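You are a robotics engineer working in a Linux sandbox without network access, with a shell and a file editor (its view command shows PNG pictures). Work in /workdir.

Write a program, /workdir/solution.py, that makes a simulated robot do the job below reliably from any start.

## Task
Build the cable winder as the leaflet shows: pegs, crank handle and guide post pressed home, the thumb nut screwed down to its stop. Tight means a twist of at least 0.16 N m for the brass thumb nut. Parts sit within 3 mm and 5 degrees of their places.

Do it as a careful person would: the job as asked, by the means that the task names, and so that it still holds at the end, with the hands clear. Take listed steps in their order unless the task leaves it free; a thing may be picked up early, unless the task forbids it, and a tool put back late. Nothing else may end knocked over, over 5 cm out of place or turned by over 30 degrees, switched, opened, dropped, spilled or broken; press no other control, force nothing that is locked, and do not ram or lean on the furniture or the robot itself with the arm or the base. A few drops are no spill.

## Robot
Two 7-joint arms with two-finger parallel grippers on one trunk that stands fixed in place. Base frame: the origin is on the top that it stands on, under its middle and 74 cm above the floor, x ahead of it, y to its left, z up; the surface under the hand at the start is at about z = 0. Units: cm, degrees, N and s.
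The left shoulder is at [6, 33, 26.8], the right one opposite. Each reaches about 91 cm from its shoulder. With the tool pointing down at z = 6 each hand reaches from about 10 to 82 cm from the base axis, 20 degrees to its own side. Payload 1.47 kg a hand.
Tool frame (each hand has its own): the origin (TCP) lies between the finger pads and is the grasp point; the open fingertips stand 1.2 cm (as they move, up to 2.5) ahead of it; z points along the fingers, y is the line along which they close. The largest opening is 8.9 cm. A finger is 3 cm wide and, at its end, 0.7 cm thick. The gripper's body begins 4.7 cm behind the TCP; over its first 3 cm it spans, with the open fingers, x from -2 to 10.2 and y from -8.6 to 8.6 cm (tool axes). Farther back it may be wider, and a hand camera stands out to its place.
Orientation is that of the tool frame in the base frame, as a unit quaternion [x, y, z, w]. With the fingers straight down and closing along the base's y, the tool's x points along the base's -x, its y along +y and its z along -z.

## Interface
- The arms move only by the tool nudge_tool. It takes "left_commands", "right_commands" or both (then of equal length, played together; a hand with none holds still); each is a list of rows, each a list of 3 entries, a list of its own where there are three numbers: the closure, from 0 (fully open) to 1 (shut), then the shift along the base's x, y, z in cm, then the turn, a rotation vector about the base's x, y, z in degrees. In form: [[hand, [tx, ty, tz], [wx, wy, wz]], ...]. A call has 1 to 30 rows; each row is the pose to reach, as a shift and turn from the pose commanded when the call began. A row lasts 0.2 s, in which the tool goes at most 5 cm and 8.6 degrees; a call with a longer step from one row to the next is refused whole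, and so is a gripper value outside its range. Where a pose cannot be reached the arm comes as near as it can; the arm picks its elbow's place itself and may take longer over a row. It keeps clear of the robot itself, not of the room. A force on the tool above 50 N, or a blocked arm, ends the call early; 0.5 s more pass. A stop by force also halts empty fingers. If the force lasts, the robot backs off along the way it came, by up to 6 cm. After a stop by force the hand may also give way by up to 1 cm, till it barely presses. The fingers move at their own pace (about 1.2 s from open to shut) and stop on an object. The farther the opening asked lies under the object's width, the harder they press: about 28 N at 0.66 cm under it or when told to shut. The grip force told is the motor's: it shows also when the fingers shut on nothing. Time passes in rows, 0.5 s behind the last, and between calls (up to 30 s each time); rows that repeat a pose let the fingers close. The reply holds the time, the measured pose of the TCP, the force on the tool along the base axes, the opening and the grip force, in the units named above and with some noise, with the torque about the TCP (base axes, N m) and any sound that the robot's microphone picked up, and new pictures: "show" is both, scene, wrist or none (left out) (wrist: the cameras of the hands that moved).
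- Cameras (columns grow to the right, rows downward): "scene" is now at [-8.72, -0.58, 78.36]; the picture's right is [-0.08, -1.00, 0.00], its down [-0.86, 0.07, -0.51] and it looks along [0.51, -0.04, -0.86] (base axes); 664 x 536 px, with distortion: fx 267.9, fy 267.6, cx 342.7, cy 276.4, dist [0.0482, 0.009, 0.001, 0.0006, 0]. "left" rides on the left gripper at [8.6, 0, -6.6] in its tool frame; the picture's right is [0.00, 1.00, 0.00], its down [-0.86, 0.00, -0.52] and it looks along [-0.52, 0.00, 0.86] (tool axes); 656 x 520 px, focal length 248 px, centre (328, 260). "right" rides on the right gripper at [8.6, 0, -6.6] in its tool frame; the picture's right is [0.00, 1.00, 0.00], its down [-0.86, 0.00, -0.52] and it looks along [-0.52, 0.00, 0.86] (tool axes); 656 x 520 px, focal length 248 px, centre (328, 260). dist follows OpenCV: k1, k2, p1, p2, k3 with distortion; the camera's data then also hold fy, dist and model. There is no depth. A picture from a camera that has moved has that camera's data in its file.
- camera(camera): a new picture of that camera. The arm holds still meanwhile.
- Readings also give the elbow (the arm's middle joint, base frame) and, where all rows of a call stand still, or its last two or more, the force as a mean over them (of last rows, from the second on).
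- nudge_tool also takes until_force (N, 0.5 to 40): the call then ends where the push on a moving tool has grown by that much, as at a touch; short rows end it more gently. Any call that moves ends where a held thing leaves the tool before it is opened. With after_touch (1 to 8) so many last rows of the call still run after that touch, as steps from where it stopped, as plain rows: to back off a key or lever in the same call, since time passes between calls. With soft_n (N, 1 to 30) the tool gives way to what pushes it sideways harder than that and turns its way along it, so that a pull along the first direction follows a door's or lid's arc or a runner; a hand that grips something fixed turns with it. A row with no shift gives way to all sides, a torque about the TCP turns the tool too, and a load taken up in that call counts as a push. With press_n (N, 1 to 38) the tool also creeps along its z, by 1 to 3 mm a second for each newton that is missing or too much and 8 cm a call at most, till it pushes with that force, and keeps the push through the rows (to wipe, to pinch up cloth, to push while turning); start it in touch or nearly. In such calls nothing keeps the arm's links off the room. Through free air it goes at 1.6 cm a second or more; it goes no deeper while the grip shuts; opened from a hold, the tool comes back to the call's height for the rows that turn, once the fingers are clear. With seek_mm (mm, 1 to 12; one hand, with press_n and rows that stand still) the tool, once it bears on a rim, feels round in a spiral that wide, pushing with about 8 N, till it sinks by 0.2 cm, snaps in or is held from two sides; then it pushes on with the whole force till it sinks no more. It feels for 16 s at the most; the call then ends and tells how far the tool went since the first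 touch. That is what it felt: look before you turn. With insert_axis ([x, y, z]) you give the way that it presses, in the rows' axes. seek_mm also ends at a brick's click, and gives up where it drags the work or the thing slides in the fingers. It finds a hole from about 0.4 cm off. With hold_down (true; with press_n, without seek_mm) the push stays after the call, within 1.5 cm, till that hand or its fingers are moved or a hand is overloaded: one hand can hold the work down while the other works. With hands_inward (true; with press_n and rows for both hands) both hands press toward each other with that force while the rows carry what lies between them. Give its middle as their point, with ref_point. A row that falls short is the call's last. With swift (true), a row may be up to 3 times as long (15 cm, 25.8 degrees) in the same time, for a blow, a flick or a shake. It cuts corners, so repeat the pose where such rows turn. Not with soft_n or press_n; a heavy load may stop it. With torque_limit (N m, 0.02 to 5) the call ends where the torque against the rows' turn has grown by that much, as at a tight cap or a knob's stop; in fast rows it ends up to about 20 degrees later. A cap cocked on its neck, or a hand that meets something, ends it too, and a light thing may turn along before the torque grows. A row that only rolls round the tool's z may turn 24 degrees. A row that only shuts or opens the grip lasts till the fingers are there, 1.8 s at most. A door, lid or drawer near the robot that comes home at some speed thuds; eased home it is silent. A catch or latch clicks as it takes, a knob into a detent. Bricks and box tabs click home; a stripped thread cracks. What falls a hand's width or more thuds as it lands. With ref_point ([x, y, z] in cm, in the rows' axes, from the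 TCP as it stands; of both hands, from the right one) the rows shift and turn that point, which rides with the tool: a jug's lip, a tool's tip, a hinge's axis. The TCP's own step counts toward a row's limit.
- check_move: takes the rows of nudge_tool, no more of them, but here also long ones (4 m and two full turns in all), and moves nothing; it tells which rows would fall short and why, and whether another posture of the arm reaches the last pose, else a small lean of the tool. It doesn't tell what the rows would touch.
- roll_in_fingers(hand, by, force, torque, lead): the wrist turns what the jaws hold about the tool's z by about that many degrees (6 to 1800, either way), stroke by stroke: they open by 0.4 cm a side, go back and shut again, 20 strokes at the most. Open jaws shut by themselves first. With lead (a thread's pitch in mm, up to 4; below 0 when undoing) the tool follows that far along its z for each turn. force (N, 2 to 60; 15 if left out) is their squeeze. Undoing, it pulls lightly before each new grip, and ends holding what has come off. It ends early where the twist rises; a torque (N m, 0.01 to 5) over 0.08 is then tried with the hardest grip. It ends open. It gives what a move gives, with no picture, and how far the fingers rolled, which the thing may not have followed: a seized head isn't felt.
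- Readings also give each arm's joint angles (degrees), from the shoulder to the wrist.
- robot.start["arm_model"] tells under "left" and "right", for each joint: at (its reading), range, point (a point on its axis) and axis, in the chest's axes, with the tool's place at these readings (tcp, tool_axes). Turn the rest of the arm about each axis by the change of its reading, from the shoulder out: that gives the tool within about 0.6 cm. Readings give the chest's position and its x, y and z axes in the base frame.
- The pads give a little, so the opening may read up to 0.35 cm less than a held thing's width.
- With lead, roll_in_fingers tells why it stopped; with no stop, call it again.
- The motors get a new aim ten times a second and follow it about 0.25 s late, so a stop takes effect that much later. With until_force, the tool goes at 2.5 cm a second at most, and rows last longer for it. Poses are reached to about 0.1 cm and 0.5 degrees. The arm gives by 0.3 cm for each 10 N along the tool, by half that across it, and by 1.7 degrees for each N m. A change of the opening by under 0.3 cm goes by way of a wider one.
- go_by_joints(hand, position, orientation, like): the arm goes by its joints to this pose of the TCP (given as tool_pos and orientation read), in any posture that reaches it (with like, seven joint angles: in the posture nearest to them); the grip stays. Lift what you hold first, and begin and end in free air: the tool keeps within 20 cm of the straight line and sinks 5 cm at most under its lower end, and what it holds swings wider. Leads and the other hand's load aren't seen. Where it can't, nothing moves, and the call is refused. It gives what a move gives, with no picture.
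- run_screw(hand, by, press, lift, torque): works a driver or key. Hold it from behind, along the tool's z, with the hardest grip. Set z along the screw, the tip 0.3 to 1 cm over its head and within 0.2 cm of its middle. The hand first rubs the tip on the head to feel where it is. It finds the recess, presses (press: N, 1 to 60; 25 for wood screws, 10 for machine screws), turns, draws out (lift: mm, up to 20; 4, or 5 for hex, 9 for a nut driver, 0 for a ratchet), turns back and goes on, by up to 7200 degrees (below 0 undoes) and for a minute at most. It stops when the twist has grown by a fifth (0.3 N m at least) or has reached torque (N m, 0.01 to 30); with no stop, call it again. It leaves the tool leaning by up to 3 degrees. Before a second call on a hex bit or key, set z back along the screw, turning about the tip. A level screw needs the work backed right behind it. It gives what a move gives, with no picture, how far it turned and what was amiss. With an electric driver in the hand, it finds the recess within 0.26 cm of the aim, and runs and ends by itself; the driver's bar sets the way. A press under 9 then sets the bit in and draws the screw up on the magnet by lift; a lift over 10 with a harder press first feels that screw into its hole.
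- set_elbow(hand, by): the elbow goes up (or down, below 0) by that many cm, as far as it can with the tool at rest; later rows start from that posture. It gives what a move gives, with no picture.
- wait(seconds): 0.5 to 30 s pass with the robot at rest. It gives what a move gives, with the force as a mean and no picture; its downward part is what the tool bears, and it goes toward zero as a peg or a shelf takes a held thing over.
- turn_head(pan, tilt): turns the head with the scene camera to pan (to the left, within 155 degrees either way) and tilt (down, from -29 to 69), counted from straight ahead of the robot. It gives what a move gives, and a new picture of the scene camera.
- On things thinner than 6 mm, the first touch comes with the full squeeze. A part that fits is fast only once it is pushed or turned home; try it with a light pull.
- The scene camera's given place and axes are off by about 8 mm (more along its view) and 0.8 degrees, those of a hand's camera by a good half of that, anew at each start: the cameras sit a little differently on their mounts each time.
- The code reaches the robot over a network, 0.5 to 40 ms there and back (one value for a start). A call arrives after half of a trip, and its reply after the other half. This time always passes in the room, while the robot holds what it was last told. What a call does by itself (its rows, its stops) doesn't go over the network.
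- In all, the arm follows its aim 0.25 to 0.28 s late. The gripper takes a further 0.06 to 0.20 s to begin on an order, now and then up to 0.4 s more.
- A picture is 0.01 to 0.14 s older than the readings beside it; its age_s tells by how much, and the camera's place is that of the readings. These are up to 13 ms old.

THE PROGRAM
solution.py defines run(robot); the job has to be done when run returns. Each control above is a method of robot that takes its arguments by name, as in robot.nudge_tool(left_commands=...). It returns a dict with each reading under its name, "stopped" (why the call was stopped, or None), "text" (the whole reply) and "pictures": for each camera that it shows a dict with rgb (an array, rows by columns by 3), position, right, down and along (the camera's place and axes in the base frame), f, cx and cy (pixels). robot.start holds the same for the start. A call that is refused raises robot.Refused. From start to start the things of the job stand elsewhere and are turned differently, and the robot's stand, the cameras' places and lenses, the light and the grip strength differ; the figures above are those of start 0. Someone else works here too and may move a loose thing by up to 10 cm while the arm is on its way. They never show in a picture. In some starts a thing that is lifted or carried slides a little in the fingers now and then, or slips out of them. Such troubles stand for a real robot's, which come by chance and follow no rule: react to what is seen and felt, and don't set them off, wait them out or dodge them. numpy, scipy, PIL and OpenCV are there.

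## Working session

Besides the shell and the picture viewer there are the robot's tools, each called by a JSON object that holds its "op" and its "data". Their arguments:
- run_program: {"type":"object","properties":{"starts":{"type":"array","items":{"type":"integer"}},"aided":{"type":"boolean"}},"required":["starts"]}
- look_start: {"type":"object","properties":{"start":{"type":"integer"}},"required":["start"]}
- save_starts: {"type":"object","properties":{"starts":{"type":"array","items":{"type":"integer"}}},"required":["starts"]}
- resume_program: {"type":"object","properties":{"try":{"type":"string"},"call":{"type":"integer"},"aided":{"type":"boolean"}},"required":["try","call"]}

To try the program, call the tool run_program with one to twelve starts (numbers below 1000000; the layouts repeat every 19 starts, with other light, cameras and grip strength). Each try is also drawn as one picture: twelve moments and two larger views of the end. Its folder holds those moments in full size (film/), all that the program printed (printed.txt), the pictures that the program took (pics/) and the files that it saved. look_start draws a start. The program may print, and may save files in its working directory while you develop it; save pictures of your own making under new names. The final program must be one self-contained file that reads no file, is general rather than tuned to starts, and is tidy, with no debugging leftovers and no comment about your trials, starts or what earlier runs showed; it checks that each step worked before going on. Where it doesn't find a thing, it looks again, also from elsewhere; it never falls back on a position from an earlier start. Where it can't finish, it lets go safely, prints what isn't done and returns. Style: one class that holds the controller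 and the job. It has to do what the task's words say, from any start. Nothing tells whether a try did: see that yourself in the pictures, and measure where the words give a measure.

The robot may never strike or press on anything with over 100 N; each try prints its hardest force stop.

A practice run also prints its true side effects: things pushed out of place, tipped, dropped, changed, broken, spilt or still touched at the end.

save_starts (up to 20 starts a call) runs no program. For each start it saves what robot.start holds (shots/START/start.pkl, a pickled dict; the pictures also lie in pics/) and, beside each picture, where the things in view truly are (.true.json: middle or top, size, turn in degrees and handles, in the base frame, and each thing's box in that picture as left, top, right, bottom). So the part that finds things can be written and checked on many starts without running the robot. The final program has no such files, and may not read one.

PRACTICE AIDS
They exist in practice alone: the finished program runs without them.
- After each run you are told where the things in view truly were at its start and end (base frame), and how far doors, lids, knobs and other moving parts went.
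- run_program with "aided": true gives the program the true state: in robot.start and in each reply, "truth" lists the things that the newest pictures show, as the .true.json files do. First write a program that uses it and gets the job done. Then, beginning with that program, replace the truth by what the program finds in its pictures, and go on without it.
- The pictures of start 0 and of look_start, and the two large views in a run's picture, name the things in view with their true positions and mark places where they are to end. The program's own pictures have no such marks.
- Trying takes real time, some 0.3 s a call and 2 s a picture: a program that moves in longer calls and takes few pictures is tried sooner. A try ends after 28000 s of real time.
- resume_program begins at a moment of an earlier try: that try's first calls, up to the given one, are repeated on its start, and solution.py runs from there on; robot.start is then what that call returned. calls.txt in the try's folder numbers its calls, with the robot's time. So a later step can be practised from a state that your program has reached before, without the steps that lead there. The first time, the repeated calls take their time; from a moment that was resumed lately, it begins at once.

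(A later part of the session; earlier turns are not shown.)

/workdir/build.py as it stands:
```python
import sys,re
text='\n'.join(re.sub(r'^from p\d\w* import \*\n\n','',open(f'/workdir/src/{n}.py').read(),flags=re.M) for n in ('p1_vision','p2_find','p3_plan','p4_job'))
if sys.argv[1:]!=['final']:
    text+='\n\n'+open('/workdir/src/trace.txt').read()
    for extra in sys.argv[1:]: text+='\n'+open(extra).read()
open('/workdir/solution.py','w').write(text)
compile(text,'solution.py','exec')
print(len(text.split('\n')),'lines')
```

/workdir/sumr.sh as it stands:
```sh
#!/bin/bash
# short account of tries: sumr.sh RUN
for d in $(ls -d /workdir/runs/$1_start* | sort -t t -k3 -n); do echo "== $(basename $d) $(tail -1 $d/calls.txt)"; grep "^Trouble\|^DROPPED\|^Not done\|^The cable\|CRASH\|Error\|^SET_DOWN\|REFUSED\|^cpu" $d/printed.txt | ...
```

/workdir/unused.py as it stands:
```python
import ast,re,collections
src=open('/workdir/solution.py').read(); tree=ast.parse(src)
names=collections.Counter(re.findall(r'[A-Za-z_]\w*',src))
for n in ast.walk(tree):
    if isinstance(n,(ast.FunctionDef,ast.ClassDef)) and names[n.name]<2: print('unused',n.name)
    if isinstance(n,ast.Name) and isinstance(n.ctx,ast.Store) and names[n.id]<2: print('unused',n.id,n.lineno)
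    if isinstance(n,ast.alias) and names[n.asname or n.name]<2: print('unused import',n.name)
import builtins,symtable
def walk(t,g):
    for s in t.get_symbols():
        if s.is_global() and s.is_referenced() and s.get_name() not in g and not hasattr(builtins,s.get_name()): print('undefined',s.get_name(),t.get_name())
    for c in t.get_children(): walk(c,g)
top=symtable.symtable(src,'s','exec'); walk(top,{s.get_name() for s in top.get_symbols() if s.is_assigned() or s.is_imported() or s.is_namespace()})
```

{"op": "run_program", "data": {"starts": [123,124,127,128], "aided": true}}

```text
start 123: the program ran to its end; ended at 786 s after 408 calls; force stops 0; side effects: none; picture: runs/034_start123/film.png
truly, at the start (base frame, cm): winder foot middle [12.9, 2.7, 5.8], turned -98.0 degrees; orange bearing ring middle [35.5, -12.2, 0.6], turned 76.0 degrees; blue disc middle [41.9, 5.1, 1.6], turned 29.0 degrees; yellow disc middle [29.4, 18.2, 1.3], turned 173.0 degrees; winding peg middle [29.5, -12.7, 2.7], turned 21.0 degrees; winding peg middle [48.6, -13.5, 2.7], turned -56.0 degrees; winding peg middle [49.0, -19.2, 2.7], turned -99.0 degrees; winding peg middle [11.1, -16.7, 2.7], turned 168.0 degrees; brass thumb nut middle [46.4, -31.5, 0.7], turned -82.0 degrees; red crank handle middle [17.2, -13.8, 2.7], turned -133.0 degrees; black guide post middle [23.1, -12.2, 3.6], turned -40.0 degrees; peg block middle [31.5, -24.5, 0.9], turned -90.0 degrees; cable winder leaflet middle [61.9, -8.9, 13.3], turned -89.0 degrees; light switch rocker middle [73.5, -47.0, 45.3], turned to 7.0 degrees (shut -7.0, open 7.0); black fuse cap middle [41.5, 28.5, 1.3], turned 90.0 degrees; ceramic fuse middle [42.8, 35.5, 2.0], turned 90.0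 degrees
truly, at the end (base frame, cm): winder foot middle [12.9, 2.8, 5.8], turned -98.0 degrees; blue disc middle [13.3, 5.2, 4.6], turned -8.0 degrees; yellow disc middle [13.2, 5.2, 8.9], turned -98.0 degrees; winding peg middle [16.2, 4.8, 5.9], turned 17.0 degrees; winding peg middle [10.3, 5.7, 5.9], turned 14.0 degrees; winding peg middle [12.9, 2.3, 5.9], turned -53.0 degrees; brass thumb nut middle [13.2, 5.2, 10.9], turned 4.0 degrees; red crank handle middle [10.5, 3.2, 10.4], turned -128.0 degrees; black guide post middle [12.1, -3.2, 4.2], turned -48.0 degrees; silver battery charger middle [39.8, 51.0, 3.4], turned 90.0 degrees; plug block middle [42.8, 56.0, 1.8], turned -90.0 degrees; green blanking plug middle [39.8, 42.0, 2.4], turned 90.0 degrees; purple cell middle [43.9, 41.5, 3.5], turned -90.0 degrees; purple cell middle [47.7, 41.5, 3.5], turned 90.0 degrees; charging bar leaflet middle [62.9, 54.0, 13.3], turned -90.0 degrees; black fuse cap middle [41.5, 28.5, 1.3], turned 90.0 degrees
truly, parts that move: light switch rocker turns from -7 (shut) to 7 (open) degrees: 7 at the start, 7 to 7 on the way, 7 at the end
 press_n=13  snap
   401 t775 nudge l 3 [12.37, -3.6, 7.84] F [-0.5, -0.2, -0.7] w 2.73 0.0 e54  
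   402 t777 nudge l 7 [12.2, -3.4, 17.01] F [-0.3, -0.2, -0.3] w 2.73 0.1 e55  
   403 t778 nudge l 1 [12.19, -3.38, 16.99] F [-0.1, 0.6, 0.2] w 2.73 0.1 e56 show=wrist  
  * is_seated ('post', True, array([ 0.  ,  0.01, -0.01,  0.  ])) ['0.84/96']
The post is mounted.
  * complete [13.24  5.27] -97.7 spool -97.9 ['0.84/96']
FINISH 
RECOVER 
   404 t780 nudge l 3 [12.19, -3.38, 16.98] F [0.5, 0.3, -0.6] w 2.73 0.0 e56  
   405 t780 nudge l 1 [12.15, -3.46, 17.48] F [0.4, -0.5, 0.0] w 2.73 0.0 e55  
   407 t785 nudge l 20 [33.27, 49.66, 28.41] F [-1.2, -0.1, 0.9] w 2.73 0.1 e54  
   408 t786 nudge l 3 [29.8, 55.95, 29.95] F [-0.5, -0.8, -0.7] w 2.73 0.1 e55  
The cable winder is built.
cpu 62

start 124: the program ran to its end; ended at 760 s after 379 calls; force stops 0; side effects: none; picture: runs/034_start124/film.png
truly, at the start (base frame, cm): winder foot middle [16.9, -1.0, 5.8], turned -146.0 degrees; orange bearing ring middle [38.9, -5.2, 0.6], turned -59.0 degrees; blue disc middle [16.3, 22.3, 1.6], turned 82.0 degrees; yellow disc middle [30.1, 14.8, 1.3], turned 111.0 degrees; winding peg middle [44.4, -18.2, 2.7], turned 100.0 degrees; winding peg middle [11.3, -14.1, 2.7], turned -15.0 degrees; winding peg middle [28.5, -5.4, 2.7], turned -4.0 degrees; winding peg middle [15.7, -19.0, 2.7], turned 25.0 degrees; brass thumb nut middle [29.8, 4.9, 0.7], turned 49.0 degrees; red crank handle middle [11.3, -20.6, 2.7], turned -42.0 degrees; black guide post middle [38.0, -15.1, 3.6], turned -145.0 degrees; cable winder leaflet middle [55.3, 6.2, 13.3], turned -93.0 degrees; peg block middle [26.5, -19.5, 0.9], turned -90.0 degrees; black fuse cap middle [36.5, 33.5, 1.3], turned 90.0 degrees; ceramic fuse middle [37.8, 40.5, 2.0], turned 90.0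 degrees; purple cell middle [38.9, 46.5, 3.5], turned -90.0 degrees
truly, at the end (base frame, cm): winder foot middle [16.9, -1.0, 5.8], turned -145.0 degrees; blue disc middle [18.9, 0.4, 4.6], turned 34.0 degrees; yellow disc middle [18.9, 0.4, 8.9], turned -146.0 degrees; winding peg middle [17.3, 2.9, 5.9], turned 121.0 degrees; winding peg middle [20.6, -2.1, 5.9], turned 4.0 degrees; winding peg middle [16.4, -1.3, 5.9], turned -20.0 degrees; winding peg middle [21.4, 2.1, 5.9], turned 48.0 degrees; brass thumb nut middle [18.9, 0.4, 10.9], turned 68.0 degrees; red crank handle middle [15.6, 1.1, 10.4], turned -107.0 degrees; black guide post middle [12.0, -4.4, 4.2], turned -94.0 degrees; silver battery charger middle [34.8, 56.0, 3.4], turned 90.0 degrees; green blanking plug middle [34.8, 47.0, 2.4], turned 90.0 degrees; purple cell middle [38.9, 46.5, 3.5], turned -90.0 degrees; plug block middle [37.8, 61.0, 1.8], turned -90.0 degrees; purple cell middle [42.7, 46.5, 3.5], turned 90.0 degrees; ceramic fuse middle [37.8, 40.5, 2.0], turned 90.0 degrees
1.79 20.2 e55 press_n=13  snap
   372 t749 nudge r 3 [11.95, -4.4, 7.45] F [0.4, 0.0, 0.3] w 2.75 0.0 e55  
   373 t751 nudge r 7 [11.87, -4.38, 17.08] F [-0.2, 0.9, 0.0] w 2.75 0.1 e52  
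   374 t752 nudge r 1 [11.87, -4.4, 17.03] F [0.0, 0.2, 0.3] w 2.75 0.0 e53 show=wrist  
  * is_seated ('post', True, array([ 0.,  0.,  0., -0.])) ['0.97/92']
The post is mounted.
  * complete [18.96  0.38] -145.6 spool -146.4 ['0.97/92']
FINISH 
RECOVER 
   375 t754 nudge r 3 [11.87, -4.4, 17.03] F [-0.2, 0.2, -0.6] w 2.75 0.0 e53  
   376 t754 nudge r 1 [11.87, -4.41, 17.45] F [0.1, 0.1, -0.6] w 2.8 0.0 e52  
   378 t760 nudge r 20 [29.78, -56.24, 29.97] F [0.8, 0.4, 0.2] w 2.77 0.0 e54  
   379 t760 nudge r 1 [30.19, -55.88, 29.96] F [-0.1, 0.2, 0.1] w 2.77 0.1 e55  
The cable winder is built.
cpu 66

start 127: the program ran to its end; ended at 980 s after 474 calls; force stops 0; side effects: none; picture: runs/034_start127/film.png
truly, at the start (base frame, cm): winder foot middle [25.1, -1.7, 5.8], turned -85.0 degrees; orange bearing ring middle [10.6, 2.5, 0.6], turned 106.0 degrees; blue disc middle [17.2, 21.0, 1.6], turned 112.0 degrees; yellow disc middle [36.1, 24.4, 1.3], turned -107.0 degrees; winding peg middle [14.7, -11.1, 2.7], turned 174.0 degrees; winding peg middle [26.5, -31.5, 2.7], turned 42.0 degrees; winding peg middle [39.0, -16.6, 2.7], turned -52.0 degrees; brass thumb nut middle [27.0, 15.7, 0.7], turned 78.0 degrees; red crank handle middle [11.8, 8.8, 2.7], turned 32.0 degrees; black guide post middle [9.9, -15.2, 3.6], turned 100.0 degrees; cable winder leaflet middle [58.2, 6.3, 13.3], turned -90.0 degrees; peg block middle [26.5, -19.5, 0.9], turned -90.0 degrees; black fuse cap middle [36.5, 33.5, 1.3], turned 90.0 degrees; ceramic fuse middle [37.8, 40.5, 2.0], turned 90.0 degrees
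truly, at the end (base frame, cm): winder foot middle [25.1, -1.7, 5.8], turned -85.0 degrees; blue disc middle [24.9, 0.7, 4.6], turned 97.0 degrees; yellow disc middle [24.9, 0.7, 8.9], turned -83.0 degrees; winding peg middle [25.3, -2.3, 5.9], turned -160.0 degrees; winding peg middle [21.9, 0.3, 5.9], turned 34.0 degrees; winding peg middle [27.9, 1.1, 5.9], turned -19.0 degrees; brass thumb nut middle [24.9, 0.6, 10.9], turned 58.0 degrees; red crank handle middle [22.8, -2.0, 10.4], turned 11.0 degrees; black guide post middle [25.6, -7.9, 4.2], turned 104.0 degrees; silver battery charger middle [34.8, 56.0, 3.4], turned 90.0 degrees; green blanking plug middle [34.8, 47.0, 2.4], turned 90.0 degrees; purple cell middle [38.9, 46.5, 3.5], turned -90.0 degrees; plug block middle [37.8, 61.0, 1.8], turned -90.0 degrees; purple cell middle [42.7, 46.5, 3.5], turned 90.0 degrees; ceramic fuse middle [37.8, 40.5, 2.0], turned 90.0 degrees; charging bar leaflet middle [57.8, 59.0, 13.3], turned -90.0 degrees
ist  
   466 t965 nudge r 18 [39.9, -17.09, 23.05] F [-0.6, -0.3, 1.0] w 0.48 0.1 e52  
   467 t965 nudge r 1 [39.91, -17.11, 23.0] F [-0.7, -0.2, -0.5] w 0.48 0.0 e52 show=wrist  
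   469 t970 nudge r 18 [28.04, -25.28, 23.0] F [-0.5, -0.4, 0.4] w 0.48 0.0 e51  
   470 t970 nudge r 1 [28.04, -25.29, 22.99] F [-0.6, 0.4, 0.5] w 0.48 0.1 e51 show=wrist  
  * is_seated ('post', True, array([ 0.05, -0.04,  0.14,  0.  ])) ['0.68/456']
  * take_stock missing []; block[ 26.49 -19.49  -0.  ] ['0.89/1089']
FINISH 
RECOVER 
   471 t976 nudge r 3 [28.04, -25.29, 22.99] F [0.3, 0.9, -0.4] w 0.48 0.0 e51  
   472 t977 nudge r 1 [28.04, -25.29, 22.99] F [-0.3, 0.1, 0.0] w 0.48 0.0 e51  
   474 t980 nudge r 12 [29.89, -56.16, 30.14] F [0.4, -0.6, 0.4] w 0.48 0.1 e42  
The cable winder is built.
cpu 102

start 128: the program ran to its end; ended at 725 s after 350 calls; force stops 0; side effects: none; picture: runs/034_start128/film.png
truly, at the start (base frame, cm): winder foot middle [28.7, -5.0, 5.8], turned -87.0 degrees; orange bearing ring middle [42.8, 4.7, 0.6], turned 150.0 degrees; blue disc middle [30.4, 16.2, 1.6], turned -64.0 degrees; yellow disc middle [44.5, 16.7, 1.3], turned -114.0 degrees; winding peg middle [19.5, -11.9, 2.7], turned 143.0 degrees; winding peg middle [22.6, -18.5, 2.7], turned -18.0 degrees; winding peg middle [16.4, -27.0, 2.7], turned -59.0 degrees; winding peg middle [11.4, -15.8, 2.7], turned -50.0 degrees; brass thumb nut middle [40.6, -7.4, 0.7], turned 14.0 degrees; red crank handle middle [41.2, -21.4, 2.7], turned -143.0 degrees; black guide post middle [41.6, -15.5, 3.6], turned 165.0 degrees; peg block middle [31.5, -24.5, 0.9], turned -90.0 degrees; cable winder leaflet middle [62.4, -4.0, 13.3], turned -90.0 degrees; black fuse cap middle [41.5, 28.5, 1.3], turned 90.0 degrees; light switch rocker middle [73.5, -47.0, 45.3], turned to 7.0 degrees (shut -7.0, open 7.0)
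truly, at the end (base frame, cm): winder foot middle [28.7, -5.0, 5.8], turned -87.0 degrees; blue disc middle [28.6, -2.6, 4.6], turned -86.0 degrees; yellow disc middle [28.6, -2.6, 8.9], turned -86.0 degrees; winding peg middle [28.8, -5.6, 5.9], turned 161.0 degrees; winding peg middle [31.6, -2.4, 5.9], turned 5.0 degrees; winding peg middle [25.6, -2.8, 5.9], turned -49.0 degrees; brass thumb nut middle [28.6, -2.6, 10.9], turned 36.0 degrees; red crank handle middle [26.4, -5.1, 10.4], turned 176.0 degrees; black guide post middle [29.1, -11.0, 4.2], turned -177.0 degrees; silver battery charger middle [39.8, 51.0, 3.4], turned 90.0 degrees; plug block middle [42.8, 56.0, 1.8], turned -90.0 degrees; green blanking plug middle [39.8, 42.0, 2.4], turned 90.0 degrees; purple cell middle [43.9, 41.5, 3.5], turned -90.0 degrees; purple cell middle [47.7, 41.5, 3.5], turned 90.0 degrees; ceramic fuse middle [42.8, 35.5, 2.0], turned 90.0 degrees; charging bar leaflet middle [62.8, 54.0, 13.3], turned -90.0 degrees
truly, parts that move: light switch rocker turns from -7 (shut) to 7 (open) degrees: 7 at the start, 7 to 7 on the way, 7 at the end
13  snap
   343 t714 nudge r 3 [29.07, -10.99, 7.51] F [-0.9, -0.6, 0.1] w 2.81 0.0 e57  
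   344 t716 nudge r 7 [28.97, -11.15, 16.94] F [-0.4, 0.1, -0.2] w 2.81 0.0 e55  
   345 t717 nudge r 1 [28.99, -11.13, 16.93] F [-0.4, -0.6, 1.1] w 2.81 0.1 e55 show=wrist  
  * is_seated ('post', True, array([ 0.01, -0.  , -0.05,  0.  ])) ['0.96/91']
The post is mounted.
  * complete [28.64 -2.6 ] -87.1 spool -86.5 ['0.96/91']
FINISH 
RECOVER 
   346 t718 nudge r 3 [28.98, -11.14, 16.93] F [-0.4, 0.4, -0.3] w 2.81 0.0 e55  
   347 t719 nudge r 1 [29.01, -11.14, 17.56] F [0.2, 0.1, -0.1] w 2.81 0.0 e55  
   349 t723 nudge r 20 [31.76, -51.85, 28.86] F [0.0, 0.1, -0.4] w 2.81 0.1 e54  
   350 t724 nudge r 3 [29.98, -56.03, 29.96] F [-0.1, -0.4, 0.5] w 2.81 0.0 e55  
The cable winder is built.
cpu 62
```

```bash
cd /workdir; ./sumr.sh 034; grep -h -A1 "TANGLE\|STRAIGHTEN\|inner\|\* straighten" runs/034_*/printed.txt | cut -c1-200; grep -n -B22 "Trouble: the post" runs/034_start127/printed.txt | cut -c1-200
```

```text
== 034_start123 407 786.2 s nudge_tool
      1 324 REFUSED nudge_tool row 1 steps farther than a row can; nothing moved
      1 Trouble: row 1 steps farther than a row can; nothing moved.
      1 The cable winder is built.
      1 cpu 62
   seeks 3, aligns 20
== 034_start124 379 760.2 s nudge_tool
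      1 Trouble: test tangle.
      1 Trouble: the right hand can't rise.
      1 The cable winder is built.
      1 cpu 66
   seeks 3, aligns 20
== 034_start127 474 980.1 s nudge_tool
      1 Trouble: the left hand was stopped in row 9 (left hand): the held thing left the tool; the commanded pose is now the measured one.
      1 Trouble: the right hand was stopped in row 1 (right hand): the held thing left the tool; the commanded pose is now the measured one.
      1 Trouble: test tangle.
      1 Trouble: the post isn't seen at its seat.
      1 The cable winder is built.
      1 cpu 102
   seeks 1, aligns 20
== 034_start128 350 724.5 s nudge_tool
      1 Trouble: test tangle.
      1 The cable winder is built.
      1 cpu 62
   seeks 2, aligns 20
TANGLE [28.1, -12.7, 50.8, 141.7, 13.5, 47.1, 94.1]
   323 t650 nudge r 20 [13.33, 5.26, 13.75] F [-0.2, 0.4, -0.1] w 4.4 0.0 e37  
--
STRAIGHTEN ('right',)
   334 t657 nudge r 6 [23.86, -5.08, 31.88] F [0.4, -0.9, 0.6] w 0.64 0.2 e40  
--
  * straighten [-0.4, -42.6, 0.3, 134.2, 0.0, 88.6, 0.1] []
   336 t664 nudge r 10 [29.94, -55.83, 29.86] F [-0.9, 0.5, 1.8] w 0.64 0.1 e54  
--
TANGLE [32.9, -16.8, 35.7, 147.1, 13.4, 47.7, 28.1]
   261 t615 nudge r 20 [18.92, 0.39, 13.77] F [0.5, -0.2, -0.7] w 4.34 0.0 e55  
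--
inner the right hand fell short
TANGLED [-21.6, -83.6, 71.0, 140.7, 70.8, 96.5, 175.5]
  * complete failed []
--
STRAIGHTEN ('right',)
   270 t620 nudge r 12 [18.94, 0.23, 16.83] F [0.2, 0.6, 0.0] w 0.55 0.0 e33  
  * straighten failed []
Trouble: the right hand can't rise.
--
STRAIGHTEN ('right',)
   278 t625 nudge r 10 [18.88, 0.23, 32.0] F [-0.8, 0.6, -1.2] w 0.55 0.0 e38  
--
  * straighten [0.8, -42.9, -0.5, 134.4, -0.3, 88.3, 0.4] []
   280 t631 nudge r 10 [30.07, -55.98, 29.96] F [-1.0, 0.7, 0.6] w 0.55 0.1 e55  
--
TANGLE [33.4, -11.8, 26.4, 144.3, 7.1, 46.4, -12.1]
   353 t780 nudge l 20 [24.87, 0.56, 13.74] F [-0.2, -0.2, -0.6] w 4.4 0.0 e56  
--
inner the left hand fell short
TANGLED [-27.5, -64.2, 74.8, 138.9, 62.1, 80.2, 175.5]
  * complete failed []
--
STRAIGHTEN ('left',)
   364 t792 nudge l 7 [24.08, 10.63, 32.05] F [-0.2, 0.3, -0.5] w 0.61 0.2 e40  
--
  * straighten [-0.1, -42.8, 0.0, 134.3, -0.1, 88.4, -0.1] []
   366 t798 nudge l 10 [29.77, 56.17, 29.97] F [0.1, 0.9, 0.4] w 0.61 0.0 e55  
--
TANGLE [20.3, -11.8, 33.0, 143.7, 8.5, 46.4, 88.2]
   262 t589 nudge r 20 [28.57, -2.62, 13.7] F [-0.3, -0.3, 1.0] w 4.38 0.0 e43  
--
inner the right hand fell short
TANGLED [-34.2, -62.5, 75.6, 138.0, 61.0, 78.8, 175.4]
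  * complete failed []
--
STRAIGHTEN ('right',)
   273 t597 nudge r 6 [24.04, -12.55, 32.02] F [0.2, 0.4, 0.1] w 0.59 0.0 e39  
--
  * straighten [-0.6, -42.9, 0.3, 134.4, 0.4, 88.3, -0.6] []
   275 t603 nudge r 10 [29.93, -56.03, 29.98] F [0.1, -0.8, -0.1] w 0.59 0.1 e55  
502-   426 t898 nudge l 10 [9.99, -15.15, 21.24] F [0.1, 0.4, 0.5] w 1.8 18.9 e56  
503-MOUNT left post at [25.55 -7.79  0.55] tilt 0 swing -6 cost 0.1
504-   428 t901 nudge l 9 [25.4, -7.76, 20.97] F [0.4, -0.4, 1.0] w 1.8 19.3 e56  
505-   429 t902 nudge l 1 [25.42, -7.73, 20.95] F [0.1, 0.4, 0.3] w 1.8 19.2 e57 show=wrist  
506-  * track_hold post [ 0.   -0.02  6.84] [ 0.  0. -1.] first 0.89 best 0.89 TRUE [0.07 0.02 3.25] tilt 0/0 err [-0.05 -0.03  0.04] ['0.89/117']
507-  * track_winder [24.85  0.75] -85.3 spool [ 0.02 -0.06] -82.6 ['0.88/385']
508-   430 t907 nudge l 8 [25.39, -7.78, 10.26] F [-0.2, -0.3, -0.3] w 1.8 19.4 e55 until_force=6  
509-   431 t908 nudge l 1 [25.53, -7.7, 9.42] F [-0.3, 0.1, 0.3] w 1.8 19.6 e55 until_force=6  
510-   432 t908 nudge l 1 [25.52, -7.7, 9.45] F [0.3, 0.5, 0.5] w 1.8 19.4 e55 show=wrist  
511-  * track_hold post [ 0.01 -0.05  6.84] [ 0.    0.01 -1.  ] first 0.85 best 0.85 TRUE [0.07 0.04 3.25] tilt 0/0 err [-0.04 -0.07  0.04] ['0.85/117']
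512-  * track_winder [24.89  0.75] -85.4 spool [ 0.04 -0.07] -82.8 ['0.72/221']
513-   433 t909 nudge l 1 [25.53, -7.73, 9.13] F [-0.4, 0.3, -0.1] w 1.8 19.0 e55 until_force=6  
514-   434 t910 nudge l 1 [25.54, -7.66, 8.9] F [-0.8, -0.4, -0.1] w 1.8 19.1 e55 until_force=6  
515-   435 t911 nudge l 1 [25.55, -7.66, 8.6] F [0.4, -0.7, 0.4] w 1.8 19.6 e55 until_force=6  
516-   436 t912 nudge l 1 [25.67, -7.67, 8.74] F [0.4, 0.1, -0.3] w 1.8 18.7 e55 until_force=6  
517-   437 t914 nudge l 14 [25.57, -7.67, 8.01] F [0.8, 0.5, -0.9] w 1.8 18.7 e55 until_force=5 stopped in row 10 (left hand): the force on the tool changed by as muc 
518-   438 t916 nudge l 8 [25.65, -7.92, 7.46] F [-1.0, 1.8, 10.1] w 1.8 19.4 e54 press_n=13  snap
519-   439 t918 nudge l 3 [25.65, -7.91, 7.46] F [0.8, 0.0, 0.1] w 2.75 0.0 e54  
520-   440 t920 nudge l 7 [25.56, -7.74, 17.02] F [-0.7, 0.2, 0.0] w 2.75 0.1 e56  
521-   441 t921 nudge l 1 [25.56, -7.76, 17.0] F [0.8, -1.6, 0.6] w 2.75 0.0 e56 show=wrist  
522-  * is_seated ('post', False, array([ 0.01, -0.01, -0.35,  0.  ])) ['0.79/77']
523-  * complete failed ['0.79/77']
524:Trouble: the post isn't seen at its seat.
```

```bash
cd /workdir && python3 build.py final && python3 unused.py; awk 'length>120' solution.py | wc -l; grep -n "open(\|pickle\|truth\|TEST\|debug" solution.py; cp -r src src_035; cp solution.py v/solution_035.py; md5sum solution.py
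```

```text
1639 lines
unused __init__
0
ccde5c4c4d959df358b46d0aa29ac2b4  solution.py
```

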